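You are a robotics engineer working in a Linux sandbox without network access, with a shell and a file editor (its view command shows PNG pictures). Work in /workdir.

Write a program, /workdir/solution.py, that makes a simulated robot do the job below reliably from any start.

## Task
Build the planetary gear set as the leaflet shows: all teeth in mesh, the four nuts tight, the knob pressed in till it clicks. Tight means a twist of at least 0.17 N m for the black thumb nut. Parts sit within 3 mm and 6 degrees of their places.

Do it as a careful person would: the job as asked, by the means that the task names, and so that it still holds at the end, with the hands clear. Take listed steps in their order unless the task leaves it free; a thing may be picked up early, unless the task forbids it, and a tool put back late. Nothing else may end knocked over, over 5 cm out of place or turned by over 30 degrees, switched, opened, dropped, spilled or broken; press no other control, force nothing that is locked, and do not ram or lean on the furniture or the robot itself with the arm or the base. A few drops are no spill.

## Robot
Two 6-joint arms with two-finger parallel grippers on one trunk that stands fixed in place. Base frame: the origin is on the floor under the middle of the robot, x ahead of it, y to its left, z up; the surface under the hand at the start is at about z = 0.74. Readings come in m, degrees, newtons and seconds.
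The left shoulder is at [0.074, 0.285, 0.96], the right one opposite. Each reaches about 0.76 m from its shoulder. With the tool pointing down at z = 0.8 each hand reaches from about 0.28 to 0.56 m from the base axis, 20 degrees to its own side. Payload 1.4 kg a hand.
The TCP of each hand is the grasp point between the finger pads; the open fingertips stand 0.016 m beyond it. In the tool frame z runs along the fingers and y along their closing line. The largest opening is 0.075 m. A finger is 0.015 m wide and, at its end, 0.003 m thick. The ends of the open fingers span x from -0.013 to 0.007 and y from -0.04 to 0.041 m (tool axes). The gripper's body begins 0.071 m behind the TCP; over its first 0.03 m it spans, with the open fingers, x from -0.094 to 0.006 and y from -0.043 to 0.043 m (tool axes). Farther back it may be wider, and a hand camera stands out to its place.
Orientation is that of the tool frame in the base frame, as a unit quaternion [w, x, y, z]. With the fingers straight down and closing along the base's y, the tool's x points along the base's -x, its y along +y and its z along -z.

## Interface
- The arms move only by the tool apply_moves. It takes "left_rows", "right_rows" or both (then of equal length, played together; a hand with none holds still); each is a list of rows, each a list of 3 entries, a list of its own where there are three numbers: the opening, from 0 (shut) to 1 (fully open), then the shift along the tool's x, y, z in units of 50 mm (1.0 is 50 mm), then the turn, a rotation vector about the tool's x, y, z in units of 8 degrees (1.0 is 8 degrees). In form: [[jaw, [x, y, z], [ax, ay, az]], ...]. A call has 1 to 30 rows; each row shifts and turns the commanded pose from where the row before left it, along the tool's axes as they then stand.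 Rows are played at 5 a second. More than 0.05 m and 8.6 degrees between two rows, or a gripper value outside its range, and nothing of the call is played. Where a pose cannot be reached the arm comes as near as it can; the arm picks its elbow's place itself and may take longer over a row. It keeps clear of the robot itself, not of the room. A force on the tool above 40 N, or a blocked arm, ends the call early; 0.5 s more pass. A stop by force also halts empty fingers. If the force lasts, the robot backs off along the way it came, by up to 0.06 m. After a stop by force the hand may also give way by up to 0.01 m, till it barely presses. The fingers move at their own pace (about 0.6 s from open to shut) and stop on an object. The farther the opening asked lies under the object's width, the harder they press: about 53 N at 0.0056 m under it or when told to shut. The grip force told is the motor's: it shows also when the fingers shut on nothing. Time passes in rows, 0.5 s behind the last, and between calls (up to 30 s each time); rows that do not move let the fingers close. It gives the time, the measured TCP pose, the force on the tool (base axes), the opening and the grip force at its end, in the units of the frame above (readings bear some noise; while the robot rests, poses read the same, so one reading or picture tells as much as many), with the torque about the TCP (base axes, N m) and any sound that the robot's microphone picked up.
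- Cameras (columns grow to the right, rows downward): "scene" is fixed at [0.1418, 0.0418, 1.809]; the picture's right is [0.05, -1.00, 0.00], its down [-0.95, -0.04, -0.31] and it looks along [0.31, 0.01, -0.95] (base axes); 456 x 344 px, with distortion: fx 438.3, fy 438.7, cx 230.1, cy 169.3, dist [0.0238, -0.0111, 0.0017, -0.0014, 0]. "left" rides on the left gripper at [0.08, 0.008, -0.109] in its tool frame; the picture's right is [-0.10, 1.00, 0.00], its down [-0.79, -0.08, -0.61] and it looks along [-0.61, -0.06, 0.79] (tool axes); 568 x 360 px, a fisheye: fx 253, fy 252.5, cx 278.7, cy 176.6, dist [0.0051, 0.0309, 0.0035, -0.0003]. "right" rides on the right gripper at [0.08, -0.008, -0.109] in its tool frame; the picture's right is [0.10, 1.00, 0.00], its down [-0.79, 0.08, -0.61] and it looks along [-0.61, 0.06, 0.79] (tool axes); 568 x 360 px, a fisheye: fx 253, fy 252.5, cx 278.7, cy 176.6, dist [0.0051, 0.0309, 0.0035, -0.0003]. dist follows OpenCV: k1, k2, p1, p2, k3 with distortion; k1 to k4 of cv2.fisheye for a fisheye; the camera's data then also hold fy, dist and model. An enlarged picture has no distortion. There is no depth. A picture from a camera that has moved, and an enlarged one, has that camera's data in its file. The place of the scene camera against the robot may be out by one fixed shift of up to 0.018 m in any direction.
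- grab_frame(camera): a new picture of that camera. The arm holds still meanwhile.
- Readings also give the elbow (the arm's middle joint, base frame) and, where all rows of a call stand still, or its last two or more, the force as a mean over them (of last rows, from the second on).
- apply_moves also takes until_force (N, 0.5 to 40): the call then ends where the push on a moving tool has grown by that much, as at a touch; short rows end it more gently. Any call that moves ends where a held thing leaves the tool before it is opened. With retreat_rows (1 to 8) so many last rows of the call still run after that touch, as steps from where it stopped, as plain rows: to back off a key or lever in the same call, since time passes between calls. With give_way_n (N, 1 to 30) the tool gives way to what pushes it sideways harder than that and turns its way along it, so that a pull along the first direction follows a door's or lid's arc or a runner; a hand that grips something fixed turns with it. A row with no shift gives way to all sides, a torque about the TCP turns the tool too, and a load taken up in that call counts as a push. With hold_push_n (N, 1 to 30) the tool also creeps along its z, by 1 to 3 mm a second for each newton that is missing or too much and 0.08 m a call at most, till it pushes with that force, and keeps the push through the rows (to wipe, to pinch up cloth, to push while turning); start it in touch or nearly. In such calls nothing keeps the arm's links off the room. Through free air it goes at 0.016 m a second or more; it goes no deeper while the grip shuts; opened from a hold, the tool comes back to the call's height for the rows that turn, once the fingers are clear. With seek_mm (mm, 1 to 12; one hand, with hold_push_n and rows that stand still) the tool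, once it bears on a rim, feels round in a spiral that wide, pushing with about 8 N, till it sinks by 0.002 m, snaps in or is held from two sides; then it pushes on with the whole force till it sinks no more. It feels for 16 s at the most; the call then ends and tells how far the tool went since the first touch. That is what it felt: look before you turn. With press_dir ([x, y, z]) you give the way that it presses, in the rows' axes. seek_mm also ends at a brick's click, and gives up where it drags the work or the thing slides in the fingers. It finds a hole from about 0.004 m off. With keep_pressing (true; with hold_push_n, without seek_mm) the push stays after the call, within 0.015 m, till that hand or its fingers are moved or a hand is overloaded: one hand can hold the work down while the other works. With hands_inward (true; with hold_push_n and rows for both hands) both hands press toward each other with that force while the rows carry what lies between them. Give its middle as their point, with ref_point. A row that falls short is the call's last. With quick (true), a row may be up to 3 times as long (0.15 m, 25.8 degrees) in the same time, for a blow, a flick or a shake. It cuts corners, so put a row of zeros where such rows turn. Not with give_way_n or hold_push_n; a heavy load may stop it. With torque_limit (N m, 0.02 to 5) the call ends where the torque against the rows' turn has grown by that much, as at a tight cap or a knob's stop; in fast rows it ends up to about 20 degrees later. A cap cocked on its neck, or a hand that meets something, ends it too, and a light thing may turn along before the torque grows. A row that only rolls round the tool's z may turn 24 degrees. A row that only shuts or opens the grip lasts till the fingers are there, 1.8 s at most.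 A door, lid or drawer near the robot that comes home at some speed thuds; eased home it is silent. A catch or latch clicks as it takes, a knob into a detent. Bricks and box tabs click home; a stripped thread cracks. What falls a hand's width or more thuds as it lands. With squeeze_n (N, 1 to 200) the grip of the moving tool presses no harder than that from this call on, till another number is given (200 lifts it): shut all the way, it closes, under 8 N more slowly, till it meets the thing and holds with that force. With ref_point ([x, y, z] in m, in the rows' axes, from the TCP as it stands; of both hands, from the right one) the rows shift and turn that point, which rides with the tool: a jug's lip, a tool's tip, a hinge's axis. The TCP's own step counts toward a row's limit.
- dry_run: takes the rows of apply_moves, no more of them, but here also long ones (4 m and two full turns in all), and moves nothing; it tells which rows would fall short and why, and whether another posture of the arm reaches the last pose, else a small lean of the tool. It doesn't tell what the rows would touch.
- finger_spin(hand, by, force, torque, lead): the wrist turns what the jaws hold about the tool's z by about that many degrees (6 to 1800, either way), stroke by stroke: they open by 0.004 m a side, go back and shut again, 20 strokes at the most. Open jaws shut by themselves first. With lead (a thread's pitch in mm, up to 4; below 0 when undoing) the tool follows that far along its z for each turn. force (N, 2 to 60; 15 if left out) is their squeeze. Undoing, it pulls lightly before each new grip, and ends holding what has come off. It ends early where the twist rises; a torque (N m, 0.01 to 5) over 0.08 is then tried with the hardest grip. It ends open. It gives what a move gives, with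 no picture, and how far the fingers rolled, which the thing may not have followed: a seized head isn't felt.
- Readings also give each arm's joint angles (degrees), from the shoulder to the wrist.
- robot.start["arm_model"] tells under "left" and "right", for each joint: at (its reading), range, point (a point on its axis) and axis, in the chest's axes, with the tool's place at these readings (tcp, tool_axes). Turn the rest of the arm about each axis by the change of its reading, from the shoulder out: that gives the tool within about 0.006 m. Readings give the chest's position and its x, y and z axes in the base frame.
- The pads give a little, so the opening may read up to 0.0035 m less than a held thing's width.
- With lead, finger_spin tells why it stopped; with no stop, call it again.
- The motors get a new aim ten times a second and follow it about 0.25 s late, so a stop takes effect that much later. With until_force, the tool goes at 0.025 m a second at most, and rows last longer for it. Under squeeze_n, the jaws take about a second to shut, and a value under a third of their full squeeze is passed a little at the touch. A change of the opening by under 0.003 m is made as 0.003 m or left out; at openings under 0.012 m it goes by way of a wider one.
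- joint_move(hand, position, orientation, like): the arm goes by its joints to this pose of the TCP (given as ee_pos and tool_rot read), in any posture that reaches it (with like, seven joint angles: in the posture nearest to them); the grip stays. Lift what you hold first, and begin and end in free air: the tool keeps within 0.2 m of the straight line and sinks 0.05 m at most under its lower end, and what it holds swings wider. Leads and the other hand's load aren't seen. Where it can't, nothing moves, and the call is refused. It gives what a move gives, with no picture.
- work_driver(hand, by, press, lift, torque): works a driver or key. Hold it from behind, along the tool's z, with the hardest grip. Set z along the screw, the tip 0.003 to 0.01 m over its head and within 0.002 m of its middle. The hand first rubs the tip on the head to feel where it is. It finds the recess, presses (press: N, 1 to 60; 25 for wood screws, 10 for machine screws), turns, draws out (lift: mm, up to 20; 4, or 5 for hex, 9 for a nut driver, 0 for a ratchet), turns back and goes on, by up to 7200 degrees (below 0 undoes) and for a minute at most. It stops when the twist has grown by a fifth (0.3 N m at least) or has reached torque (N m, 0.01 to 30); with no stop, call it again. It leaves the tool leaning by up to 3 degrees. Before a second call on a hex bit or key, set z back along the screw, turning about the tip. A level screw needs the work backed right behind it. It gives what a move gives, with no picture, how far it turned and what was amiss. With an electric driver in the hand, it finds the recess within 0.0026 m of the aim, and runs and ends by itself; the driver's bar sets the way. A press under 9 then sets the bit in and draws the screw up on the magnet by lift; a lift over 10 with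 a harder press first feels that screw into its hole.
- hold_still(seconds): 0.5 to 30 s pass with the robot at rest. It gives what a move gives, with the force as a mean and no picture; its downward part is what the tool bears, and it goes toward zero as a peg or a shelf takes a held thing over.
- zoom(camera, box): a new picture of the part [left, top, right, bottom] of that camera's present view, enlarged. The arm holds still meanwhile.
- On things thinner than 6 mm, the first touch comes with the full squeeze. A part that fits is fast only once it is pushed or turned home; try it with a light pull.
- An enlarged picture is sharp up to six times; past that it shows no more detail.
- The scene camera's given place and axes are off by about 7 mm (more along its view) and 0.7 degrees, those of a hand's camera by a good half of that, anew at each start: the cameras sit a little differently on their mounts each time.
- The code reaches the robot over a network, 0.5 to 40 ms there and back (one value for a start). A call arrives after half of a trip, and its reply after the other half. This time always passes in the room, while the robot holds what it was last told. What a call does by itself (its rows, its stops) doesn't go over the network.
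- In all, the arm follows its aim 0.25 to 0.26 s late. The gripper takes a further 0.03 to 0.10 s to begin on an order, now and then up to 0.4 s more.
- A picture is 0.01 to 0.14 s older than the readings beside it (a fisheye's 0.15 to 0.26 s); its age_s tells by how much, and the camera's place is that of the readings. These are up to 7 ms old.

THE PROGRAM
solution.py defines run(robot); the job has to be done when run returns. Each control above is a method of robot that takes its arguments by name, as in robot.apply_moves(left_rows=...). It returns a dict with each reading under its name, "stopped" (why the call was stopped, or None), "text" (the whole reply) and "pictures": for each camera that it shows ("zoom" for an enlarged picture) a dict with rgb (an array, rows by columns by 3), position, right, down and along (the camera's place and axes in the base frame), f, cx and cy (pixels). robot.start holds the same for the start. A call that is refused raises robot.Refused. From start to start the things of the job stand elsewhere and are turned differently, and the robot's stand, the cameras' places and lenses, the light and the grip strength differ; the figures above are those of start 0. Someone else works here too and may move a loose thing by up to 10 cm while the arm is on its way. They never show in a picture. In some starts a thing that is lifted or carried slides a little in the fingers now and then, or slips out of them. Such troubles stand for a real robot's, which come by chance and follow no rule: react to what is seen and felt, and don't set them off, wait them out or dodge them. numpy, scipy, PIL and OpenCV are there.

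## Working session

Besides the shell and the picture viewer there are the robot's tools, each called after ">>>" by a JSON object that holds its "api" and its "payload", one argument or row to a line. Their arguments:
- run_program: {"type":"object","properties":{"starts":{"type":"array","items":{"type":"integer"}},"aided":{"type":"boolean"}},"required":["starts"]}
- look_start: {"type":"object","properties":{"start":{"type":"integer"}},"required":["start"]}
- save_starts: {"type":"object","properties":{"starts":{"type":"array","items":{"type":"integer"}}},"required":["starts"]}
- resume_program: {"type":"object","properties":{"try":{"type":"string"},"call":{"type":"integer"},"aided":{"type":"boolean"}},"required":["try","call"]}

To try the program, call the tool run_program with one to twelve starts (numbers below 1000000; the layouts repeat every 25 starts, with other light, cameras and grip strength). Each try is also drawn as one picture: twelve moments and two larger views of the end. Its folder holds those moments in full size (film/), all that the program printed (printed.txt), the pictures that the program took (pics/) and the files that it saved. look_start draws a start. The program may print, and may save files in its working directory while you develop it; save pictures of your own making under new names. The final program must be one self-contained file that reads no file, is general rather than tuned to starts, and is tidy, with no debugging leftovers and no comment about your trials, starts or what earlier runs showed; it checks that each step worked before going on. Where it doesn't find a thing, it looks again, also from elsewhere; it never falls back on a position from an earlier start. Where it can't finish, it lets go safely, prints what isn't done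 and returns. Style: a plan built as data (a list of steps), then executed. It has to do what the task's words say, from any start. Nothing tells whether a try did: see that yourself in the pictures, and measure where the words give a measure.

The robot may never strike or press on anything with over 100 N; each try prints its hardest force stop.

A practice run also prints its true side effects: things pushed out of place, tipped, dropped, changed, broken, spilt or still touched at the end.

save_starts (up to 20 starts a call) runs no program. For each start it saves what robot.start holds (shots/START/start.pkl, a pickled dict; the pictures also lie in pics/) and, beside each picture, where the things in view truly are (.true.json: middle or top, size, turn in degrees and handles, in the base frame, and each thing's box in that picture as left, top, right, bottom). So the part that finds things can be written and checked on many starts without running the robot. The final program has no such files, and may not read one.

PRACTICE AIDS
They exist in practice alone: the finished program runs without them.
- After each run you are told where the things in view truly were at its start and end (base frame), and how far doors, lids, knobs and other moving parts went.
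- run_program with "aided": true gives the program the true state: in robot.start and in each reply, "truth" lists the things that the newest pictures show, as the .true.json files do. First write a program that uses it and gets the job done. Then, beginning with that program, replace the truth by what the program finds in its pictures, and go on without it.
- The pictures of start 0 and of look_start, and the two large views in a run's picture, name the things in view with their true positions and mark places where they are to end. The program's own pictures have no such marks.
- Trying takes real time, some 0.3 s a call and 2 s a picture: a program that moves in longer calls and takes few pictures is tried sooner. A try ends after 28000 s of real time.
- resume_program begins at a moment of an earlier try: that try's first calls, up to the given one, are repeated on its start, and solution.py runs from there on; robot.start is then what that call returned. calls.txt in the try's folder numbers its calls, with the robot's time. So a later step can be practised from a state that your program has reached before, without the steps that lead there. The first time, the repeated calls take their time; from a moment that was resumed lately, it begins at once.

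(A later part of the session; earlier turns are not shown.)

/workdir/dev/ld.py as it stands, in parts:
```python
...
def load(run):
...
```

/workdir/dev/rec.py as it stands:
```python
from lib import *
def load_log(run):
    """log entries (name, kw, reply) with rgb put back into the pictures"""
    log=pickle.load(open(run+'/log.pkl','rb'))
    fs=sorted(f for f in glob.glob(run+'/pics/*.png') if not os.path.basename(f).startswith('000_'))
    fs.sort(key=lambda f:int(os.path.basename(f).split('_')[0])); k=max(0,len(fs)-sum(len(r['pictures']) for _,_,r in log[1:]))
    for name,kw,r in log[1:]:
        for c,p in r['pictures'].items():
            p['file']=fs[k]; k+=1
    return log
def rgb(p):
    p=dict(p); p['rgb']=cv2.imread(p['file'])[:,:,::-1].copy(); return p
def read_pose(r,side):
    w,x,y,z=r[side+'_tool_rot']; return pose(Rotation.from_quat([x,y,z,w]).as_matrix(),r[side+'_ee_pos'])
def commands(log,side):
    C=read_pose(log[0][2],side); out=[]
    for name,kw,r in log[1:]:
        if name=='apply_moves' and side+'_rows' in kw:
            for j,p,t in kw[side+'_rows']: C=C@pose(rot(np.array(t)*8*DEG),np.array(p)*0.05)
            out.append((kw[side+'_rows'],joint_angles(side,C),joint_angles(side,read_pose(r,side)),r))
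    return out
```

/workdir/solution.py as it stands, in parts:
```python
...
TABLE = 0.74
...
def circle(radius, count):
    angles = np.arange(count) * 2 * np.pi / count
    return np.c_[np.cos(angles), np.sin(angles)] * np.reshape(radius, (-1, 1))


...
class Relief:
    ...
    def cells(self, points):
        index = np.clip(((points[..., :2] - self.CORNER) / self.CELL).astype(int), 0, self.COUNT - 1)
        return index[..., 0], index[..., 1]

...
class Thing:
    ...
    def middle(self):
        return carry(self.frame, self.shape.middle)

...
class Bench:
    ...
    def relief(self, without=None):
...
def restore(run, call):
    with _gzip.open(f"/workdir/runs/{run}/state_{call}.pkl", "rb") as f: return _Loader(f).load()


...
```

```bash
cd /workdir && sed -n 283,476p src/70_builder.py
```

```text
            raise Trouble(f"the hand did not get to the {thing.shape.name}")
        in_hand = inverse(arm.tool) @ thing.frame
        arm.set_opening(0)
        note("  grip", gap6(difference(tool, arm.tool)), "width", arm.width / MM)  #dev
        if abs(arm.width / MM - hold.width + 0.5) > 2.5:
            self.let_go(arm, grasp.opening, lift)
            raise Trouble(f"the {thing.shape.name} was not gripped")
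        arm.held = Thing(thing.shape, shifted(in_hand, [0, -carry(in_hand, grasp.centre)[1], 0]), hold=hold)

    def let_go(self, arm, opening, lift):
        arm.relax()
        arm.set_opening(opening, 2)
        arm.held = None
        arm.glide(shifted(arm.goal, UP * lift), pace=0.01)

    def still_there(self, arm, thing):
        before = thing.frame
        if not self.measure(arm, thing) or np.abs(difference(thing.frame, before, thing.shape.middle) / np.repeat([8 * MM, 8 * DEG], 3)).max() > 1:
            raise Trouble(f"the {thing.shape.name} is not where it was")

    def check_grip(self, arm):
        if arm.held and arm.has_lost():
            raise Trouble(f"the {arm.held.shape.name} has left the fingers")

    def sight_held(self, arm):
        """Measures how the part sits in the fingers. True if it was made out."""
        self.check_grip(arm)
        shape, guess = arm.held.shape, arm.tool @ arm.held.frame
        view, others = arm.zoom(carry(guess, shape.points), 1.4), self.bench.assembly() + [arm.fingers()]
        guess = view.frame @ inverse(arm.mount) @ arm.held.frame
        fit, free = (fit_shape([view], shape, guess, others, (3, 2, 1, 0.6), 2 * MM, np.array([play, play, 3]) * DEG) for play in (0.3, 4))
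        note("  held tight", fit.score, "free", free.score, gap6(np.kron(np.eye(2), arm.tool[:3, :3].T) @ difference(free.frame, fit.frame)))  #dev
        if free.score > fit.score + 0.04:
            fit = free
        if fit.score < 0.55:
            starts = [turned(guess, rot(arm.tool[:3, 1] * angle * DEG), carry(arm.tool, UP * 0.01)) for angle in (-24, -12, 0, 12, 24)]
            fit = max([fit] + [fit_spins([view], shape, start, others, reaches=(7, 5, 3, 2, 1, 0.6), shift=6 * MM) for start in starts], key=Fit.merit)
        keep("held", view, [(shape, fit.frame)], fit.score)  #dev
        note("  held", fit.score, gap6(np.kron(np.eye(2), arm.tool[:3, :3].T) @ difference(fit.frame, guess, shape.middle)))  #dev
        if fit.score > 0.4:
            arm.held.frame = arm.mount @ inverse(view.frame) @ fit.frame
        return fit.score > 0.4

    def spare_points(self, thing):
        """Bare spots of the table for a part, each with a cost that varies after setbacks."""
        relief, radius, dice = self.bench.relief(thing), thing.shape.size / 2, np.random.default_rng(self.setbacks)
        points = [np.array([x - max(radius - 0.025, 0), y * side, TABLE]) for (x, y), side in product(SPARE_SPOTS, (1, -1))]
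        return [(2 * norm(point - thing.middle) + dice.uniform(0, min(self.setbacks, 3)), point)
                for point in points if relief.room(point[None], round(radius + 0.025, 2)) > -MM]

    def spare_places(self, thing):
        """How a part can be set down on the bare table for a better grip: standing, or as it lies."""
        shape, standing, lying = thing.shape, [], []
        for (cost, point), turn in product(self.spare_points(thing), np.arange(0, 360, 20) * DEG):
            standing.append((cost, pose(rz(turn), point + UP * 2.5 * MM)))
            frame = resting(shape, shifted(turned(thing.frame, rz(turn), thing.middle), point - thing.middle), TABLE + 2.5 * MM)
            lying.append((cost + (2 * righting_cost(self.arms, shape, frame) if tilt(frame) > 45 * DEG else 0), frame))
        return [Purpose("lay", 10, lying, any_turn=False)] + [Purpose("stand", 4, standing)] * (shape is not KNOB)

    def last_resort(self, arm):
        """Setting the held part down from straight above, however it sits in the fingers."""
        height = max(carry(arm.held.frame, arm.held.shape.points)[:, 2].max(), 16 * MM) + 3 * MM
        return Purpose("leave", 30, [(cost, aimed(point + UP * height, turn * DEG) @ arm.held.frame)
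                                     for (cost, point), turn in product(self.spare_points(self.taken), range(-90, 91, 30))])

    def put_down(self, arm, purposes):
        """Sets the held part on the table."""
        for lift in (0.03, 0.012):
            self.check_grip(arm)
            options = [(purpose.cost, *best_placing(arm, inverse(arm.held.frame), arm.width, purpose, self.bench.relief()))
                       for purpose in [*purposes, self.last_resort(arm)]]
            *_, target, opening = min(options, key=lambda option: option[0] + option[1])
            self.go(arm, None if target is None else shifted(target, UP * lift) @ inverse(arm.held.frame))
            self.sight_held(arm)
        arm.glide(shifted(target, -UP * 4.5 * MM) @ inverse(arm.held.frame), pace=0.002, rest=1)
        frame = resting(arm.held.shape, arm.tool @ arm.held.frame, TABLE)
        note("  put", arm.held.shape.name, frame[:3, 3] / MM, "tilt", tilt(frame) / DEG, "lean", 180 - tilt(arm.tool) / DEG, arm.force)  #dev
        self.bench.loose.append(Thing(arm.held.shape, frame, 9, True, self.taken.failures - 1))
        self.let_go(arm, opening, 0.03)

    def pick_up(self, thing, step=None):
        """Takes a part, for a step if it can be held that way, else to set it down again. Returns the grasp, or None."""
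        holds = [HOLDS[thing.shape]]
        if thing.shape is BUSHING:
            ways = thing.frame, thing.frame @ pose(rx(np.pi), 2 * BUSHING.middle)
            thing.frame = min(ways, key=lambda frame: (tilt(frame) > 120 * DEG, righting_cost(self.arms, BUSHING, frame)))
            if tilt(thing.frame) > 60 * DEG:
                beside_a_mat = thing.middle[0] > 0.36 and thing.failures % 2 == 0
                holds.insert(0 if beside_a_mat else 1, BY_ITS_ENDS)
        threaded = step and self.is_threaded(step, thing.frame)
        purposes = [self.fitting(step, thing.frame)] if step else []
        purposes += [] if threaded else self.spare_places(thing)
        grasp = next(filter(None, (choose_grasp(self.arms, thing, hold, purposes, self.bench, thing) for hold in holds)), None)
        thing.failures += 1
        if grasp:
            arm, self.taken = grasp.arm, thing
            note(" grasp", thing.shape.name, arm.side, grasp.purpose.name, "lean", 180 - tilt(thing.frame @ grasp.grip) / DEG, "in part", 180 - tilt(grasp.grip) / DEG, "open", grasp.opening / MM)  #dev
            self.take_hold(thing, grasp, self.still_there)
            self.bench.loose.remove(thing)
            if not threaded:
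                arm.glide(shifted(arm.goal, UP * 0.025), pace=0.008)
            self.check_grip(arm)
        return grasp

    def make_room(self, thing):
        """Sets aside a neighbour of a part that cannot be got at."""
        near = [other for other in self.bench.loose if other is not thing and norm(other.middle - thing.middle) < 0.11]
        for other in sorted(near, key=lambda other: norm(other.middle - thing.middle + [0.03, 0, 0])):
            if other in self.bench.loose and self.examine(other) and (grasp := self.pick_up(other)):
                return self.put_down(grasp.arm, [grasp.purpose])
        raise Trouble(f"the {thing.shape.name} cannot be got at")

    def fetch(self, step):
        """Takes a part for this step, setting it down for a new grip where need be. Returns the arm that has it."""
        for _ in range(7):
            thing = self.find(step.shape)
            grasp = self.pick_up(thing, step)
            if grasp and grasp.purpose.name == "fit":
                return grasp.arm
            if grasp:
                self.put_down(grasp.arm, [grasp.purpose])
            elif all(other.failures >= thing.failures for other in self.bench.parts(step.shape)):
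                self.make_room(thing)
        raise Trouble(f"there is no good grip on the {step.shape.name}")

    # ---- fitting parts

    def meshing_turn(self, step):
        """The turn on the base at which a gear's teeth fall into the gaps of those that are there."""
        built = [(other.shape, frame) for other, frame in self.bench.built.items()]
        if step.shape is PLANET:
            ring, way = self.bench.built[PLAN[0]], heading(step.spot)
            return way + 3 * wrap(spin(ring) - way, RING.period) + ring[:3, 3] @ flat(way + np.pi / 2) / (18 * MM)
        turns = np.array([2 * heading(frame[:3, 3]) - spin(frame) for shape, frame in built if shape is PLANET]) + SUN.period / 2
        return np.angle(np.exp(12j * turns).sum()) / 12

    def places(self, step):
        """The frames on the base in which a step's part may rest."""
        if step.shape in (PLANET, SUN):
            turns = self.meshing_turn(step) + np.arange(12) * step.shape.period
        else:
            turns = np.arange(45, 405, 90 if step.shape is BRIDGE else 15) * DEG
        return [pose(rz(turn), step.spot + UP * step.rest * MM) for turn in turns]

    def is_threaded(self, step, frame):
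        """Whether a part is well past its first gate."""
        local = inverse(self.bench.base) @ frame
        return norm((local[:3, 3] - step.spot)[:2]) < 5 * MM and local[2, 3] < (step.gates[0] - 4) * MM and tilt(local) < 12 * DEG

    def fitting(self, step, frame):
        """The seats for a part that is now in this pose; once it is threaded on, only the nearest."""
        seats = [(0, self.bench.base @ place) for place in self.places(step)]
        if self.is_threaded(step, frame):
            seat = min((seat for _, seat in seats), key=lambda seat: norm(difference(seat, frame)[3:]))
            return Purpose("fit", 0, [(0, shifted(seat, (frame - seat)[:3, 3] * [1, 1, 0]))], 0.02, 15, False)
        return Purpose("fit", 0, seats, (step.gates[0] - step.rest + 8) * MM, MOST_LEAN.get(step.shape, 15), step.shape is not BRIDGE)

    def line_up(self, arm, step):
        """Brings the held part just above its first gate, by sight. Returns its pose at rest, and the opening to let go with."""
        purpose = self.fitting(step, arm.tool @ arm.held.frame)
        if self.is_threaded(step, arm.tool @ arm.held.frame):
            return purpose.targets[0][1], arm.width + 11 * MM
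        _, seat, opening = best_placing(arm, shifted(inverse(arm.held.frame), UP * 2 * MM), arm.held.hold.width * MM, purpose, self.bench.relief())
        if seat is None:
            raise Trouble(f"the {step.shape.name} sits badly in the fingers")
        place, above = inverse(self.bench.base) @ seat, pose(position=UP * (purpose.lift - 4 * MM))
        self.go(arm, shifted(seat @ above, UP * 4 * MM) @ inverse(arm.held.frame))
        if not self.sight_held(arm):
            raise Trouble(f"the {step.shape.name} is not seen in the fingers")
        if 180 - tilt(arm.held.frame) / DEG > purpose.most_lean + 12:
            raise Trouble(f"the {step.shape.name} has turned in the fingers")
        for attempt in range(5):
            self.check_grip(arm)
            if not self.sight_base(arm) and step.shape is not KNOB:
                raise Trouble("the base is not where it was")
            seat = self.bench.base @ place
            if step.shape not in (PLANET, SUN, BRIDGE):
                seat = seat @ pose(rz(spin(inverse(seat) @ arm.tool @ arm.held.frame)))
            miss = difference(seat @ above, arm.tool @ arm.held.frame)
            note(" miss", gap6(miss), true_miss(arm, step))  #dev
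            if norm(miss[:2]) < (1.3 + 0.3 * attempt) * MM and norm(miss[3:]) < (1.2 + 0.3 * attempt) * DEG:
                return seat, opening
            arm.settle(seat @ above @ inverse(arm.held.frame), arm.held.frame[:3, 3], 1 * MM)
        raise Trouble(f"the {step.shape.name} could not be lined up")

    def height(self, arm):
        """How many mm the held part is above the underside of the base."""
        return (arm.tool @ arm.held.frame - self.bench.base)[2, 3] / MM

    def hand_for(self, arm, seat, level, turn=0):
        """The tool's pose with the held part straight above its seat, at a height in mm and turned by some degrees."""
        return shifted(seat @ pose(rz(turn * DEG)), UP * (self.bench.base[2, 3] + level * MM - seat[2, 3])) @ inverse(arm.held.frame)

    def sink(self, arm, seat, level, wiggles):
```

```bash
cd /workdir && cat src/50_bench.py src/60_moves.py src/65_grasps.py
```

```text
# ---------------------------------------------------------------- what is known of the table

BIN_TOP, LEAFLET_SLOPE = TABLE + 0.086, np.tan(29 * DEG)


class Relief:
    """How high things stand on the table, cell by cell."""
    CORNER, CELL, COUNT = np.array([0.1, -0.8]), 1 * MM, np.array([800, 1600])

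    def __init__(self, heights=TABLE):
        self.heights, self.grown = np.full(self.COUNT, heights, np.float32), {}

    def cells(self, points):
        index = np.clip(((points[..., :2] - self.CORNER) / self.CELL).astype(int), 0, self.COUNT - 1)
        return index[..., 0], index[..., 1]

    def add(self, points):
        np.maximum.at(self.heights, self.cells(points), points[:, 2].astype(np.float32))
        self.grown = {}
        return self

    def add_slope(self, foot, skew, middle):
        """A card that leans away from the robot, with its foot at x = foot + skew * y."""
        x, y = (self.CORNER[k] + np.arange(self.COUNT[k]) * self.CELL for k in range(2))
        rise = np.minimum((x[:, None] - foot - skew * y) / LEAFLET_SLOPE, 0.3) * (np.abs(y - middle) < 0.26)
        self.heights, self.grown = np.maximum(self.heights, (TABLE + rise).astype(np.float32)), {}
        return self

    def room(self, points, margin):
        """How far the points are, at the least, above whatever stands within the margin of them."""
        if margin not in self.grown:
            self.grown[margin] = cv2.dilate(self.heights, np.ones((2 * round(margin / self.CELL) + 1,) * 2, np.uint8))
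        return (points[..., 2] - self.grown[margin][self.cells(points)]).min(-1)

    def shows(self, eye, point):
        """Whether the line of sight to a point is free, but for its last stretch."""
        return self.room(np.linspace(eye, point + unit(eye - point) * 0.035, 40), 2 * MM) > 0


@dataclass(eq=False)
class Thing:
    """A loose part. Until it is measured from near by, its frame only tells about where it is."""
    shape: Shape
    frame: np.ndarray
    votes: float = 1.0
    measured: bool = False
    failures: int = 0
    hold: object = None

    @property
    def middle(self):
        return carry(self.frame, self.shape.middle)

    @property
    def bottom(self):
        return carry(self.frame, self.shape.points)[:, 2].min()

    def skin(self):
        if self.measured or self.shape is not KNOB:
            return carry(self.frame, self.shape.skin)
        return carry(self.frame, KNOB.skin * [1.6, 1.6, 1.2])


class Bench:
    """The base with the parts that are on it, the loose parts, and the things that must not be touched."""

    def __init__(self):
        self.base, self.built, self.loose, self.empty_spots, self.surveyed = None, {}, [], [], False
        self.furniture = Relief().add_slope(0.63, 0, 0.08)
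        self.unknown = Relief(self.furniture.heights)
        self.unknown.heights[280:] = np.maximum(self.unknown.heights[280:], TABLE + 0.05)
        self.unknown.heights[250:, :520] = BIN_TOP

    def assembly(self, without=None):
        """The base and the parts on it, as (shape, frame)."""
        return [(BASE, self.base)] + [(step.shape, self.base @ frame) for step, frame in self.built.items() if step is not without]

    def relief(self, without=None):
        relief = Relief((self.furniture if self.surveyed else self.unknown).heights)
        for thing in self.loose:
            if thing is not without:
                relief.add(thing.skin())
        for shape, frame in self.assembly(without) if self.base is not None and without is not BASE else ():
            relief.add(carry(frame, shape.skin))
        return relief

    def note_furniture(self, views):
        """Finds the leaflet by the marks printed on it, and the bin by its colour. Each view comes with its fingers."""
        points = landmarks([view for view, _ in views])
        feet = points[:, 0] - (points[:, 2] - TABLE) * LEAFLET_SLOPE
        marks = (points[:, 2] > TABLE + 0.04) & (points[:, 2] < TABLE + 0.3) & (np.abs(feet - self.base[0, 3] - 0.15) < 0.1)
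        feet, sides = feet[marks], points[marks, 1]
        lines = [(foot, skew) for foot in np.arange(0.58, 0.8, 0.004) for skew in np.arange(-0.26, 0.27, 0.02)]
        foot, skew = max(lines, key=lambda line: np.exp(-((feet - line[0] - line[1] * sides) / 0.008) ** 2).sum())
        on_card = np.abs(feet - foot - skew * sides) < 0.01
        if on_card.sum() >= 12:
            self.furniture = Relief().add_slope(foot - 6 * MM, skew, np.percentile(sides[on_card], [2, 98]).mean())
        for view, fingers in views:
            low, high = Plan(view, TABLE, fingers), Plan(view, BIN_TOP, fingers)
            self.furniture.add(high.points[low.bin_cells() & high.bin_cells()])
        self.surveyed = True

    def note_parts(self, views, wanted):
        """Adds the likeliest unknown parts that wide pictures show, up to the wanted number of each kind."""
        plans = [Plan(view, TABLE + 0.016, fingers) for view, fingers in views]
        for shape in SPOT_RADII:
            missing = wanted.count(shape) - len(self.parts(shape))
            spots = [spot for plan in plans if missing > 0 for spot in plan.spots(shape) if self.in_the_open(spot[1], plan.view.eye)]
            found = []
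            while spots:
                best = max(spots, key=lambda spot: spot[0])[1]
                near = [norm(point - best) < 0.012 + shape.size / 4 for _, point in spots]
                votes, points = zip(*compress(spots, near))
                point, spots = np.average(points, 0, votes), list(compress(spots, np.logical_not(near)))
                doubts = sum(other is shape and norm((point - spot)[:2]) < 0.012 + shape.size / 4 for other, spot in self.empty_spots)
                found.append((sum(votes) / (1 + max(len(votes), sum(plan.shows(point) for plan in plans))) / 10 ** doubts, point))
            for votes, point in sorted(found, key=lambda spot: -spot[0]):
                if len(self.parts(shape)) < wanted.count(shape) and self.is_vacant(point, shape):
                    self.loose.append(Thing(shape, pose(position=[*point[:2], TABLE + 5 * MM]), votes))

    def floors(self, point):
        """The heights at which a part may lie there."""
        levels = [3] if np.abs(carry(inverse(self.base), point)[:2]).max() > 0.06 else []
        if norm((point - self.base[:3, 3])[:2]) < 0.1:
            levels += [PLATE] + [level for count, level in ((1, 28), (6, 39), (11, 50)) if len(self.built) >= count]
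        return TABLE + np.array(levels) * MM

    def parts(self, shape):
        return [thing for thing in self.loose if thing.shape is shape]

    def in_the_open(self, point, eye):
        return 0.17 < point[0] < 0.76 and -0.6 < point[1] < 0.72 and self.furniture.room(np.linspace(eye, point, 60), MM) > 0

    def is_vacant(self, point, shape):
        """Whether no known part lies at a point."""
        known = [(thing.shape, thing.frame) for thing in self.loose] + self.assembly()[1:]
        if shape is NUT:
            known += [(BASE, self.base)]
        for other, frame in known:
            distance = norm((point - carry(frame, other.middle))[:2])
            if {RING: 0.045, BASE: 0.06}.get(other, 0) * (other is not shape) <= distance < {BASE: 0.08, BRIDGE: 0.04}.get(other, other.radius + 8 * MM):
                return False
        return True


# ---------------------------------------------------------------- getting about

CRUISE = TABLE + 0.05


def travel(arm, target, relief, rest=2):
    """Takes the hand and what it holds to a pose, as low as is clear. True if nothing stopped it."""
    cloud = hand_skin(arm.width, arm.opening)[::3]
    if arm.held:
        cloud = np.vstack([cloud, carry(arm.held.frame, arm.held.shape.points)])

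    def raised(frame, lift):
        return arm.tool_at(arm.solve(shifted(frame, UP * lift)))

    def lift_for(frame, least=TABLE):
        lift = max(least - carry(frame, cloud)[:, 2].min(), 0)
        while lift < 0.15 and (room := relief.room(carry(raised(frame, lift), cloud), 14 * MM)) < 14 * MM:
            lift += min(16 * MM - room, 0.03)
        return lift

    if not arm.in_step or arm.rows > 40:
        if not arm.in_step or relief.room(carry(arm.goal, cloud), 5 * MM) < 8 * MM:
            arm.glide(raised(arm.goal, lift_for(arm.goal) + 5 * MM), pace=0.012)
        arm.get_in_step()
    start, first, last = arm.goal, arm.aim, arm.solve(target)
    target = arm.tool_at(last)
    count = int(max(norm(target[:3, 3] - start[:3, 3]) / 0.025, np.abs(last - first).max() / (7 * DEG))) + 1
    frames = [pose(arm.tool_at(first + (last - first) * share)[:3, :3], blend(start, target, share)[:3, 3])
              for share in np.linspace(0, 1, count + 1)]
    least = CRUISE if norm((target - start)[:2, 3]) > 0.06 else TABLE
    lifts = maximum_filter1d([lift_for(frame, least) for frame in frames], 5, mode="nearest")
    way = [raised(frame, lift) for frame, lift in zip(frames, lifts)]
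    commands = arm.line(way[0], 0.02) + arm.line(way[0], 0.02) if lifts[0] > 0 else []
    commands += [command for frame in way[1:] for command in arm.line(frame, 0.04)]
    if lifts[-1] > 0:
        commands += arm.line(way[-1], 0.02) + arm.line(target, 0.015)
    if rest:
        commands[-1:] = np.linspace(([arm.command] + commands)[-2], commands[-1], 6)[[3, 4, 5]]
    if not arm.play(commands, rest):
        return False
    if rest:
        arm.learn_sag()
    return True


def viewpoint(arm, point, spot, bench, aside=0.0, lean=0.0):
    """A clear pose from which the camera sees a point at about that spot of the tool's frame, or None."""
    cloud, relief, options = hand_skin(FULL_OPENING)[::3], bench.relief(), []
    radial = heading(point - SHOULDERS[arm.side])
    for back, turn, tip in product((0, 0.025, 0.05, 0.09), np.array([0, -20, 20, -45, 45, -70, 70]) * DEG, np.arange(-20, 50, 10) * DEG):
        cost = back / 0.03 + abs(turn) / (35 * DEG) + abs(tip - lean) / (30 * DEG)
        if options and cost > min(options)[0]:
            continue
        tool = aimed(point, radial + aside + turn, tip) @ pose(position=-np.array(spot) - UP * back)
        cost += arm.strain(tool)
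        if cost < np.inf and relief.room(carry(tool, cloud), 10 * MM) > 10 * MM and bench.furniture.shows(carry(tool, arm.mount[:3, 3]), point):
            options.append((cost, len(options), tool))
    return min(options)[2] if options else None


# ---------------------------------------------------------------- choosing a grip

@dataclass(frozen=True)
class Hold:
    """Where the pads take a part: points between them and the width in mm, and in degrees the turn between such grips
    and the tool's attitudes in the part, as (lean, roll)."""
    centres: tuple
    width: float
    every: float = 15
    attitudes: tuple = tuple((lean, 0) for lean in np.arange(-90, 91, 7.5))


HOLDS = {STUD: Hold(((0, 0, 30),), 8), RING: Hold(((0, 58.7, 13), (0, -58.7, 13)), 14.5),
         BRIDGE: Hold(((36, 0, 7), (-36, 0, 7)), 22, 90), PLANET: Hold(((0, 0, 20.5),), 22), SUN: Hold(((0, 0, 20.5),), 22),
         BUSHING: Hold(((0, 0, 19), (0, 0, 14)), 12.3), NUT: Hold(((0, 0, 10.5),), 23.5), KNOB: Hold(((0, 0, 49),), 33.5)}
BY_ITS_ENDS = Hold(((0, 0, 13),), 26, 10, ((0, 90), (0, -90)))
ELBOW_ROOM = ((0.0, 8 * MM, 4 * MM), (0.5, 6 * MM, 2 * MM), (1.5, 3.5 * MM, 1 * MM))


@dataclass(eq=False)
class Purpose:
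    """Why a part is taken: the poses it may be put in, each with a cost, and whether they cover all its turns alike."""
    name: str
    cost: float
    targets: list
    lift: float = 0.03
    most_lean: float = 90
    any_turn: bool = True


@dataclass
class Grasp:
    """The tool in a part's frame, with the point between the pads, and how wide to open for it."""
    arm: Arm
    hold: Hold
    grip: np.ndarray
    centre: np.ndarray
    opening: float
    purpose: Purpose


def free_opening(relief, tool, width, floor=TABLE):
    """A cost, and the widest opening with which the hand is clear in this pose."""
    for cost, gap, margin in ELBOW_ROOM:
        opening = min(width + 2 * gap, FULL_OPENING)
        cloud = carry(tool, hand_skin(opening))
        if relief.room(cloud, margin) > 0.8 * MM and cloud[:, 2].min() > floor + 0.8 * MM:
            return cost, opening
    return np.inf, width


def pose_cost(arm, tool, lift):
    """How awkward it is to come down into a pose from that much higher."""
    if tool[2, 2] > -np.cos(63 * DEG) or (strain := arm.strain(tool)) == np.inf:
        return np.inf
    return (strain + arm.strain(shifted(tool, UP * lift))) / 2


def best_placing(arm, grip, width, purpose, relief):
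    """The cheapest of the target poses of a held part, as (cost, target, opening to let go with)."""
    best = np.inf, None, width
    costs = [extra + pose_cost(arm, target @ grip, purpose.lift) for extra, target in purpose.targets]
    for index in np.argsort(costs):
        if costs[index] >= best[0]:
            break
        target = purpose.targets[index][1]
        cost, opening = free_opening(relief, target @ grip, width)
        if costs[index] + cost < best[0] and relief.room(carry(target @ grip, hand_skin(width)), 1 * MM) > 0.5 * MM:
            best = costs[index] + cost, target, opening
    return best


def choose_grasp(arms, thing, hold, purposes, bench, without):
    """The cheapest way to take a part for one of the purposes, or None. The more often that has failed, the more it varies."""
    crowded, cleared = bench.relief(), bench.relief(without)
    width, floor, options = hold.width * MM, max(thing.bottom, TABLE), []
    frame = resting(thing.shape, thing.frame, floor)
    level = heading(frame[2, :2]) if hold.every < 90 and tilt(frame) > 2 * DEG else 0.0
    whims = np.random.default_rng(abs(thing.failures)).uniform(0, np.clip(thing.failures, 0, 3), 360)
    for arm, centre, turn, (lean, roll) in product(arms, hold.centres, np.arange(0, 360, hold.every), hold.attitudes):
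        grip = pose(rz(level + turn * DEG)) @ pose(rx(roll * DEG) @ ry(-lean * DEG) @ POINTING_DOWN, np.array(centre) * MM)
        if (cost := pose_cost(arm, frame @ grip, 0.035)) < np.inf:
            options.append((cost + whims[turn] + abs(lean) / 25 + 3 * abs((frame @ grip)[2, 1]), arm, centre, lean, grip))
    placings, best, least = {}, None, np.inf
    for first_cost, arm, centre, lean, centred in sorted(options, key=lambda option: option[0]):
        for depth in (6.5, 5, 3.5, 2):
            grip = centred @ pose(position=[1 * MM, 0, (depth - 16) * MM])
            tool, cost = frame @ grip, first_cost + 0.25 * (6.5 - depth)
            if cost + min((purpose.cost for purpose in purposes if abs(lean) <= purpose.most_lean), default=np.inf) >= least:
                break
            tightness, opening = free_opening(crowded, tool, width, floor)
            cost += tightness + 1.5 * (not bench.furniture.shows(carry(shifted(tool, UP * 0.03), arm.mount[:3, 3]), thing.middle))
            if cost >= least or cleared.room(carry(tool, hand_skin(width, (width + opening) / 2)), 1 * MM) < 0.5 * MM:
                continue
            for purpose in purposes:
                if cost + purpose.cost < least and abs(lean) <= purpose.most_lean:
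                    key = purpose, arm, centre, lean, depth, purpose.any_turn and hold is not BY_ITS_ENDS or grip.tobytes()
                    if key not in placings:
                        placings[key] = purpose.cost + best_placing(arm, grip, width, purpose, cleared)[0]
                    if cost + placings[key] < least:
                        best, least = Grasp(arm, hold, grip, centred[:3, 3], opening, purpose), cost + placings[key]
    return best


def righting_cost(arms, shape, frame):
    """How awkward it is to take a lying part from the side of its top, so that it can be stood up."""
    middle, way = carry(frame, shape.middle), heading(-frame[:3, 2])
    return min(5, *(pose_cost(arm, aimed(middle, way + turn, lean), 0.03) for arm in arms for turn, lean in ((0, 45 * DEG), (np.pi, -45 * DEG))))
```

```bash
cd /workdir && cat src/40_arm.py && cat > tmp/t2.py <<'EOF'
import sys,time,gzip,pickle
src=open('/workdir/solution.py').read(); g={'__name__':'sol'}; exec(src,g); globals().update(g)
class R:
    log=[0]; Refused=Exception
g['_REC'][0]=R()
g['note']=lambda *a: None
b=restore('029_start16',188)
h=b.bench.relief().heights
im=np.clip((h-TABLE)/0.1*255,0,255).astype(np.uint8)[::-1,::-1]
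im=cv2.applyColorMap(im,cv2.COLORMAP_JET)
p=b.bench.furniture.cells(np.array([0.63,-0.24,0]))
cv2.circle(im,(1599-int(p[1]),799-int(p[0])),14,(255,255,255),1)
cv2.imwrite('/workdir/tmp/m.png',im[100:700,300:1500])
print([(t.shape.name,t.middle.round(3),t.measured) for t in b.bench.loose])
EOF
cd tmp && OMP_NUM_THREADS=1 python t2.py
```

```text
# ---------------------------------------------------------------- the arms

SHOULDERS = {"left": np.array([0.06, 0.3, 0.96]), "right": np.array([0.06, -0.3, 0.96])}
JOINT_LOW = np.array([-120, -70, 26, -82, -80, -110]) * DEG
JOINT_HIGH = np.array([120, 110, 150, 82, 80, 110]) * DEG
STIFFNESS = np.array([80.0, 80, 80, 10, 10, 10])
FRICTION = np.array([0.15, 0.7, 0.38, 0.25, 0.27, 0.3]) * DEG
BACKLASH = np.array([0.11, 0, 0, 0, 0.09, 0.1]) * DEG
DEAD_BAND = FRICTION + BACKLASH
RUN_UP_WAYS = np.array([1, 0, 0, 0, 1, 1])
MOST_SAG = 1.5 * DEG
TRUNK_FRONT = 0.15
FULL_OPENING = 75 * MM
POINTING_DOWN = np.diag([-1.0, 1.0, -1.0])


def links(side, angles):
    """The tool's pose, and a point and the axis of each joint."""
    first = pose(rz(angles[0]), SHOULDERS[side])
    second = first @ pose(ry(angles[1]), [0.02, 0, 0])
    third = second @ pose(ry(angles[2] - np.pi / 2), [0, 0, 0.264])
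    fourth = third @ pose(ry(angles[3]), [0.245, 0, 0.06])
    fifth = fourth @ pose(rz(-angles[4]), [0.074, 0, 0])
    tool = fifth @ pose(rx(angles[5])) @ pose(ry(np.pi / 2), [0.1663, 0, -0.044])
    points = np.array([frame[:3, 3] for frame in (first, second, third, fourth, fifth, fifth)])
    return tool, points, np.array([UP, second[:3, 1], third[:3, 1], fourth[:3, 1], -fifth[:3, 2], fifth[:3, 0]])


def joint_angles(side, tool):
    """The angles that give a tool pose; where it is too far, those of the stretched arm."""
    wrist = carry(tool, [-0.044, 0, -0.1663]) - SHOULDERS[side]
    turn = heading(wrist)
    axes = rz(-turn) @ tool[:3, :3]
    sway, pitch = -np.arcsin(np.clip(axes[1, 2], -1, 1)), np.arctan2(-axes[2, 2], axes[0, 2])
    out, up = np.hypot(*wrist[:2]) - 0.02 - 0.074 * np.cos(pitch), wrist[2] + 0.074 * np.sin(pitch)
    span, way = np.clip(np.hypot(out, up), 0.05, 0.5137), np.arctan2(out, up)
    lift = way - np.arccos((0.264 ** 2 + span ** 2 - 0.245 ** 2 - 0.06 ** 2) / (0.528 * span))
    forearm = np.arctan2(0.264 * np.cos(lift) - span * np.cos(way), span * np.sin(way) - 0.264 * np.sin(lift)) + np.arctan2(0.06, 0.245)
    roll = (ry(pitch) @ rz(-sway)).T @ axes @ ry(-np.pi / 2)
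    return np.array([turn, lift, forearm - lift + np.pi / 2, pitch - forearm, sway, np.arctan2(roll[2, 1], roll[1, 1])])


def joint_rates(side, angles, point):
    """How a point that rides with the tool shifts and turns with each joint."""
    _, points, axes = links(side, angles)
    return np.hstack([np.cross(axes, point - points), axes]).T


def aimed(position, facing=0.0, lean=0.0):
    """A tool pose that points down, with the camera behind it as seen along facing, and leans that way."""
    return pose(rz(facing) @ ry(-lean) @ POINTING_DOWN, position)


def camera_pose(picture):
    left, _, right = np.linalg.svd(np.array([picture["right"], picture["down"], picture["along"]]).T)
    return pose(left @ right, picture["position"])


class Arm:
    """One arm, driven in true poses: it allows for its joints' offsets and for their friction."""

    def __init__(self, robot, side):
        self.robot, self.side, self.sign = robot, side, 1 if side == "left" else -1
        self.offsets, self.sag, self.trim, self.trend, self.lag, self.slack = np.zeros((6, 6))
        self.held, self.gains, self.in_step, self.rows = None, np.ones(3), True, 0
        self.take(robot.start)
        self.opening = self.width
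        self.command = self.aim = self.angles
        self.lens = robot.grab_frame(camera=side)["pictures"][side]
        self.given_mount = inverse(links(side, self.angles)[0]) @ camera_pose(self.lens)
        self.mount = self.finger_mount = self.given_mount

    def take(self, reply):
        """Notes a reply's readings; the rounded pose and joint angles together are finer than either."""
        w, x, y, z = reply[f"{self.side}_tool_rot"]
        read = pose(Rotation.from_quat([x, y, z, w]).as_matrix(), reply[f"{self.side}_ee_pos"])
        angles = (np.array(reply[f"{self.side}_joint angles"])[[0, 1, 3, 4, 5, 6]] - [0, 0, 0, 0, 90, 0]) * DEG
        angles *= [-self.sign, 1, 1, 1, -self.sign, -self.sign]
        tool = links(self.side, angles)[0]
        weights = np.repeat([1 / (0.06 * MM), 1 / (0.06 * DEG)], 3) * 0.03 * DEG
        rates = weights[:, None] * joint_rates(self.side, angles, tool[:3, 3])
        self.motors = angles + np.linalg.solve(rates.T @ rates + np.eye(6), rates.T @ (weights * difference(read, tool)))
        self.width, self.reply = reply[f"{self.side}_grip_width"], reply
        self.force, self.twist = np.array(reply[f"{self.side}_contact_force"]), reply[f"{self.side}_torque"][2]
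        self.heard = " ".join(line for line in reply.get("text", "").lower().splitlines() if line.startswith("heard"))
        return reply

    @property
    def angles(self):
        return self.motors - self.slack

    def tool_at(self, angles):
        return links(self.side, angles + self.offsets)[0]

    @property
    def tool(self):
        return self.tool_at(self.angles)

    @property
    def goal(self):
        return self.tool_at(self.aim)

    def solve(self, tool):
        """The joint readings for a pose, or for the nearest one that is within reach."""
        return np.clip(joint_angles(self.side, tool) - self.offsets, JOINT_LOW, JOINT_HIGH)

    def strain(self, tool):
        """How awkward a pose is for the arm; infinite where it is out of reach."""
        angles = self.solve(tool)
        leeway = min(np.minimum(angles - JOINT_LOW, JOINT_HIGH - angles).min() / (14 * DEG),
                     (carry(tool, BODY_CORNERS)[:, 0].min() - TRUNK_FRONT) / 0.03)
        if leeway <= 0:
            return np.inf
        return max(0, 1 - leeway) ** 2 + 0.5 * angles[4] ** 2 + 0.2 * angles[5] ** 2

    def play(self, commands, rest=0, **options):
        """Sends commanded joint angles as rows."""
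        jaw = float(np.clip(self.opening / FULL_OPENING, 0, 1))
        rows, here, way = [], links(self.side, self.command)[0], np.zeros(6)
        slack, motors = self.slack, self.motors
        for command in commands:
            lag, way = self.lag + command - self.command, way + np.abs(command - self.command)
            self.lag = np.clip(lag, -FRICTION, FRICTION)
            self.slack = np.clip(self.slack + lag - self.lag, -BACKLASH, BACKLASH)
            there = links(self.side, command)[0]
            step = inverse(here) @ there
            turn = rotvec(step[:3, :3])
            count = int(max(norm(step[:3, 3]) / 0.048, norm(turn) / (8.3 * DEG)) / (3 if options.get("quick") else 1)) + 1
            rows += [[jaw, (rot(turn * k / count).T @ step[:3, 3] / count / 0.05).tolist(), (turn / count / (8 * DEG)).tolist()]
                     for k in range(count)]
            here, self.command = there, command
        rows += [[jaw, [0, 0, 0], [0, 0, 0]]] * rest
        self.rows += len(rows)
        for first in range(0, len(rows), 30):
            reply = self.take(self.robot.apply_moves(**{f"{self.side}_rows": rows[first:first + 30]}, **options))
            if reply["stopped"] or "out of reach" in reply["text"]:
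                self.rebase()
                return False
        self.slack = np.where(way < 1.2 * DEG, np.clip(slack + self.motors - motors, -BACKLASH, BACKLASH), self.slack)
        return True

    def rebase(self):
        """After a stop, goes on from where the arm is."""
        self.aim, self.command, self.in_step = self.angles, self.angles + self.sag, False
        self.trend, self.trim = np.zeros((2, 6))

    def get_in_step(self):
        """In free air, tells the robot the commanded pose outright, since the rows add up with small errors."""
        self.aim = np.clip(self.aim, JOINT_LOW, JOINT_HIGH)
        command = self.aim + self.sag + DEAD_BAND * self.trend
        tool = links(self.side, command)[0]
        with suppress(self.robot.Refused):
            self.take(self.robot.joint_move(hand=self.side, position=tool[:3, 3].tolist(), like=list(self.reply[f"{self.side}_joint angles"]),
                                            orientation=np.roll(Rotation.from_matrix(tool[:3, :3]).as_quat(), 1).tolist()))
            self.command, self.trim, self.in_step, self.rows = command, np.zeros(6), True, 0

    def learn_sag(self):
        """At rest in free air, what the joints lag beyond their friction is put down to sag."""
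        lag = self.command - self.angles - self.sag - self.trim
        beyond = lag - np.clip(lag, -1.2 * DEAD_BAND, 1.2 * DEAD_BAND)
        self.sag = np.clip(self.sag + 0.3 * beyond + 0.2 * (np.abs(self.trend) > 0.99) * (lag - DEAD_BAND * self.trend), -MOST_SAG, MOST_SAG)

    def relax(self):
        """Takes the command back to where the arm is, so that it presses on nothing."""
        self.aim, self.trend = self.angles, np.zeros(6)
        return self.play([self.lead(self.aim)])

    def lead(self, angles, push=(0, 0, 0)):
        """The command that brings the joints to these angles against their friction, with a push at the fingertips."""
        self.trend = np.clip(self.trend + (angles - self.aim) / (0.15 * DEG), -1, 1)
        self.aim = angles
        load = np.array(push) @ joint_rates(self.side, angles + self.offsets, carry(self.goal, UP * 0.02))[:3]
        return angles + self.sag + self.trim + DEAD_BAND * self.trend + load / STIFFNESS

    def line(self, target, pace, push=(0, 0, 0)):
        start = self.goal
        turn = norm(rotvec(start[:3, :3].T @ target[:3, :3]))
        count = int(max(norm(target[:3, 3] - start[:3, 3]), turn * 0.27) / pace) + 1
        return [self.lead(self.solve(blend(start, target, (k + 1) / count)), push) for k in range(count)]

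    def glide(self, *targets, pace=0.03, push=(0, 0, 0), rest=0, **options):
        """Moves in straight lines, by pace metres a row."""
        return self.play([command for target in targets for command in self.line(target, pace, push)], rest, **options)

    def settle(self, target, point, tolerance, tries=3):
        """Brings a point of the tool to where the target pose has it, and returns by how much it is off.

        The arm comes slowly from a little above, so that each joint is dragged the same way and lags alike every time."""
        end = self.solve(target)
        run = end - self.solve(shifted(target, UP * 7 * MM))
        run = np.where(RUN_UP_WAYS == 0, np.sign(run), RUN_UP_WAYS) * np.maximum(np.abs(run), 0.6 * DEG)
        for attempt in range(tries + 1):
            miss = norm(difference(target, self.tool, point) * [1, 1, 0.5, 0.04, 0.04, 0.03])
            note("   settle", gap6(difference(target, self.tool, point)))  #dev
            if miss < tolerance * (1 + 0.2 * attempt) or attempt == tries:
                self.trim, self.aim = np.clip(self.trim + self.aim - end, -MOST_SAG, MOST_SAG), end
                return miss
            if attempt:
                self.trim = np.clip(self.trim + 0.55 * (end - self.angles), -MOST_SAG, MOST_SAG)
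            back = np.linspace(self.aim, end - run, int(norm(self.goal[:3, 3] - self.tool_at(end - run)[:3, 3]) / (3 * MM)) + 3)
            if not self.play([self.lead(angles) for angles in (*back[1:], *(end - run * np.linspace(1, 0, 16)[:, None] ** 1.3))], rest=1):
                return np.inf

    def set_opening(self, opening, rest=1, **options):
        self.opening = opening
        return self.play([], rest, **options)

    def view(self, picture):
        angles = joint_angles(self.side, camera_pose(picture) @ inverse(self.given_mount)) - self.slack
        return View(picture, self.tool_at(angles) @ self.mount, self.gains, angles)

    def glance(self):
        return self.view(self.robot.grab_frame(camera=self.side)["pictures"][self.side])

    def zoom(self, points, margin=1.2):
        """An enlarged picture of the place where these points are, or None if that is out of view."""
        view, bounds = View(self.lens, self.tool @ self.mount), np.array(self.lens["rgb"].shape[1::-1])
        pixels = view.project(points)
        if not view.covers(pixels).any():
            return None
        low, high = np.clip([pixels.min(0), pixels.max(0)], 0, bounds)
        half = np.clip((high - low).max() * margin / 2, 40, bounds.min() / 2)
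        middle = np.clip((low + high) / 2, half, bounds - half)
        box = np.r_[middle - half, middle + half].round().astype(int).tolist()
        return self.view(self.robot.zoom(camera=self.side, box=box)["pictures"]["zoom"])

    def has_lost(self):
        """Whether the fingers have closed farther than the held part allows."""
        return self.width < (self.held.hold.width - 4.5) * MM

    def fingers(self):
        return finger_shape(round(self.width, 4)), self.tool

    def in_view(self):
        """What the hand itself puts before its camera."""
        return [self.fingers()] + ([(self.held.shape, self.tool @ self.held.frame)] if self.held else [])

    def find_fingers(self, view):
        """Corrects the camera's place on the hand from a picture of the open fingers."""
        tool = view.frame @ inverse(self.mount)
        fits = [fit_shape([view], finger_shape(round(self.width, 4)), shifted(tool, view.frame[:3, 2] * depth), (), (9, 6, 4, 2, 1, 0.6),
                          10 * MM, 0.4 * DEG) for depth in (-14 * MM, 0, 14 * MM)]
        best = max(fits, key=Fit.merit)
        if best.score > 0.5:
            self.mount = self.finger_mount = inverse(best.frame) @ view.frame
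        return best.score > 0.5


def calibrate(arms, sightings):
    """Finds the joints' offsets and the cameras' mounts that make all sightings of the level base agree.

    A sighting is (arm, joint angles, the base in the camera's frame, the number of the place where it stood).
    """
    spread = np.r_[np.array([1, 1, 1.2, 1.5, 2.5, 4]) * DEG, [0.5 * MM] * 3, [0.4 * DEG] * 3]
    noise = np.array([0.5 * MM, 0.6 * MM, 0.6 * MM, 0.15 * DEG, 0.15 * DEG, 0.2 * DEG])
    places = {place: arm.tool_at(angles) @ arm.mount @ seen for arm, angles, seen, place in sightings}

    def misses(values):
        for arm, own in zip(arms, values[:12 * len(arms)].reshape(-1, 12) * spread):
            arm.offsets, arm.mount = own[:6], shifted(turned(arm.finger_mount, rot(own[9:]), UP * 16 * MM), own[6:9])
        level = {place: pose(rz(spin(frame) + turn * DEG), np.r_[frame[:2, 3] + np.array([x, y]) * MM, TABLE])
                 for (place, frame), (x, y, turn) in zip(places.items(), values[12 * len(arms):].reshape(-1, 3))}
        gaps = [difference(arm.tool_at(angles) @ arm.mount @ seen, level[place]) for arm, angles, seen, place in sightings]
        gaps = np.array(gaps)
        gaps[:, 5] = wrap(gaps[:, 5], BASE.period)
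        return np.r_[(gaps / noise).ravel(), values[:12 * len(arms)]]

    start = np.r_[np.ravel([np.r_[arm.offsets / spread[:6], np.zeros(6)] for arm in arms]), np.zeros(3 * len(places))]
    rough = least_squares(misses, start, loss="soft_l1", f_scale=3, max_nfev=8).x
    return misses(least_squares(misses, rough, loss="cauchy", f_scale=2, max_nfev=12).x)[:6 * len(sightings)].reshape(-1, 6) * noise


[('bridge', array([0.521, 0.36 , 0.75 ]), False), ('planet', array([ 0.554, -0.115,  0.757]), False), ('planet', array([ 0.552, -0.014,  0.757]), False), ('planet', array([0.46 , 0.032, 0.757]), False), ('planet', array([ 0.552, -0.241,  0.757]), False), ('sun', array([0.433, 0.367, 0.757]), False), ('knob', array([0.408, 0.619, 0.773]), False), ('nut', array([ 0.46 , -0.078,  0.752]), False), ('nut', array([ 0.54 , -0.187,  0.752]), False), ('nut', array([ 0.461, -0.274,  0.752]), False), ('nut', array([0.437, 0.251, 0.752]), False), ('bushing', array([ 0.617, -0.243,  0.758]), False)]
```

View /workdir/tmp/m.png

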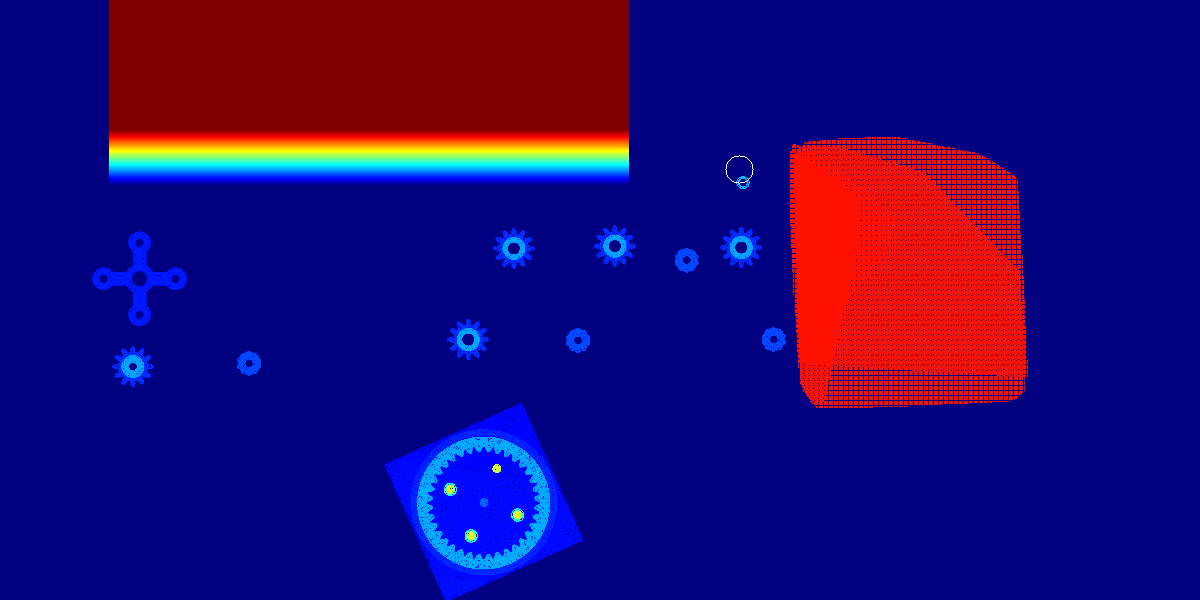

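```bash
cd /workdir && ls runs/029_start16 runs/029_start16/film | head -60; python - <<'EOF'
import json
for f in ['shots/16/pics/000_scene.true.json']:
    try:
        d=json.load(open(f)); 
        for t in (d if isinstance(d,list) else d.get('things',d)): print(t if not isinstance(t,dict) else {k:t[k] for k in t if k not in('box',)})
    except Exception as e: print(e)
EOF
ls shots/16 shots/16/pics; cat dev/plans.py
```

```text
runs/029_start16:
calls.txt
film
film.png
fits.pkl
log.pkl
notes.txt
pics
printed.txt
solution.py
state_115.pkl
state_141.pkl
state_167.pkl
state_188.pkl
state_94.pkl

runs/029_start16/film:
00_0s.png
01_25s.png
02_49s.png
03_78s.png
04_114s.png
05_152s.png
06_221s.png
07_285s.png
08_358s.png
09_446s.png
10_559s.png
11_679s.png
{'name': 'gear base', 'centre': [0.506, 0.158, 0.769], 'size': [0.15, 0.15, 0.059], 'yaw': -102.0, 'tilt': 0, 'foot_top_z': [0.74, 0.799]}
{'name': 'ring gear', 'centre': [0.548, 0.496, 0.754], 'size': [0.132, 0.132, 0.016], 'yaw': 95.0, 'tilt': 0, 'foot_top_z': [0.746, 0.762]}
{'name': 'sun gear', 'centre': [0.443, 0.351, 0.758], 'size': [0.041, 0.041, 0.024], 'yaw': 70.0, 'tilt': 0, 'foot_top_z': [0.746, 0.77]}
{'name': 'cross bridge', 'centre': [0.537, 0.345, 0.751], 'size': [0.073, 0.073, 0.01], 'yaw': -90.0, 'tilt': 0, 'foot_top_z': [0.746, 0.756]}
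{'name': 'brass bushing', 'centre': [0.499, -0.03, 0.759], 'size': [0.012, 0.012, 0.026], 'yaw': -114.0, 'tilt': 0, 'foot_top_z': [0.746, 0.772]}
{'name': 'planet gear', 'centre': [0.561, 0.018, 0.758], 'size': [0.041, 0.041, 0.024], 'yaw': -62.0, 'tilt': 0, 'foot_top_z': [0.746, 0.77]}
{'name': 'brass bushing', 'centre': [0.461, -0.125, 0.759], 'size': [0.012, 0.012, 0.026], 'yaw': 39.0, 'tilt': 0, 'foot_top_z': [0.746, 0.772]}
{'name': 'planet gear', 'centre': [0.546, -0.085, 0.758], 'size': [0.041, 0.041, 0.024], 'yaw': -79.0, 'tilt': 0, 'foot_top_z': [0.746, 0.77]}
{'name': 'brass bushing', 'centre': [0.496, -0.071, 0.759], 'size': [0.012, 0.012, 0.026], 'yaw': 155.0, 'tilt': 0, 'foot_top_z': [0.746, 0.772]}
{'name': 'planet gear', 'centre': [0.523, -0.21, 0.758], 'size': [0.041, 0.041, 0.024], 'yaw': 1.0, 'tilt': 0, 'foot_top_z': [0.746, 0.77]}
{'name': 'brass bushing', 'centre': [0.601, -0.255, 0.746], 'size': [0.012, 0.012, 0.026], 'yaw': 90.0, 'tilt': 90, 'foot_top_z': [0.738, 0.754]}
{'name': 'planet gear', 'centre': [0.465, 0.029, 0.758], 'size': [0.041, 0.041, 0.024], 'yaw': -95.0, 'tilt': 0, 'foot_top_z': [0.746, 0.77]}
{'name': 'black thumb nut', 'centre': [0.457, -0.033, 0.753], 'size': [0.024, 0.024, 0.015], 'yaw': -90.0, 'tilt': 0, 'foot_top_z': [0.746, 0.761]}
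{'name': 'black thumb nut', 'centre': [0.413, 0.037, 0.75], 'size': [0.024, 0.024, 0.015], 'yaw': -106.0, 'tilt': 42, 'foot_top_z': [0.735, 0.766]}
{'name': 'black thumb nut', 'centre': [0.518, -0.153, 0.753], 'size': [0.024, 0.024, 0.015], 'yaw': -150.0, 'tilt': 0, 'foot_top_z': [0.746, 0.761]}
{'name': 'black thumb nut', 'centre': [0.424, -0.228, 0.753], 'size': [0.024, 0.024, 0.015], 'yaw': -90.0, 'tilt': 0, 'foot_top_z': [0.746, 0.761]}
shots/16:
pics
start.pkl

shots/16/pics:
000_left.json
000_left.png
000_left.true.json
000_right.json
000_right.png
000_right.true.json
000_scene.json
000_scene.png
000_scene.true.json
"""plans.py out run... : top view of the table from the first survey's wide pictures"""
from rec import *
from PIL import Image
ims=[]
for run in sys.argv[1:]:
    log=load_log('/workdir/runs/'+run); x,y=np.meshgrid(np.arange(0.72,0.2,-0.00125),np.arange(0.66,-0.56,-0.00125),indexing='ij'); P=np.stack([x,y,np.full_like(x,0.746)],-1)
    acc=np.zeros(P.shape); w=np.zeros(x.shape)+1e-9; n=0
    for i,(name,kw,r) in enumerate(log):
        if name=='grab_frame' and i>30 and n<8:
            p=r['pictures'][kw['camera']]; n+=1
            v=View(rgb(p),camera_pose(p)); px=v.project(P).astype(np.float32); ok=v.covers(px)&(px[...,1]<215)
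            ww=ok*np.exp(-(norm(px-[280,150])/60)**2/2); acc+=v.sample(px,0.7)*ww[...,None]; w+=ww
    im=np.uint8(np.clip(acc/w[...,None],0,255)).copy()
    for gx in (0.3,0.4,0.5,0.6): cv2.line(im,(0,int((0.72-gx)/0.00125)),(30,int((0.72-gx)/0.00125)),(255,0,0),1); cv2.line(im,(480,int((0.72-gx)/0.00125)),(520,int((0.72-gx)/0.00125)),(255,0,0),1)
    ims.append(im)
Image.fromarray(np.vstack(ims)).save('/workdir/tmp/m.png')
```

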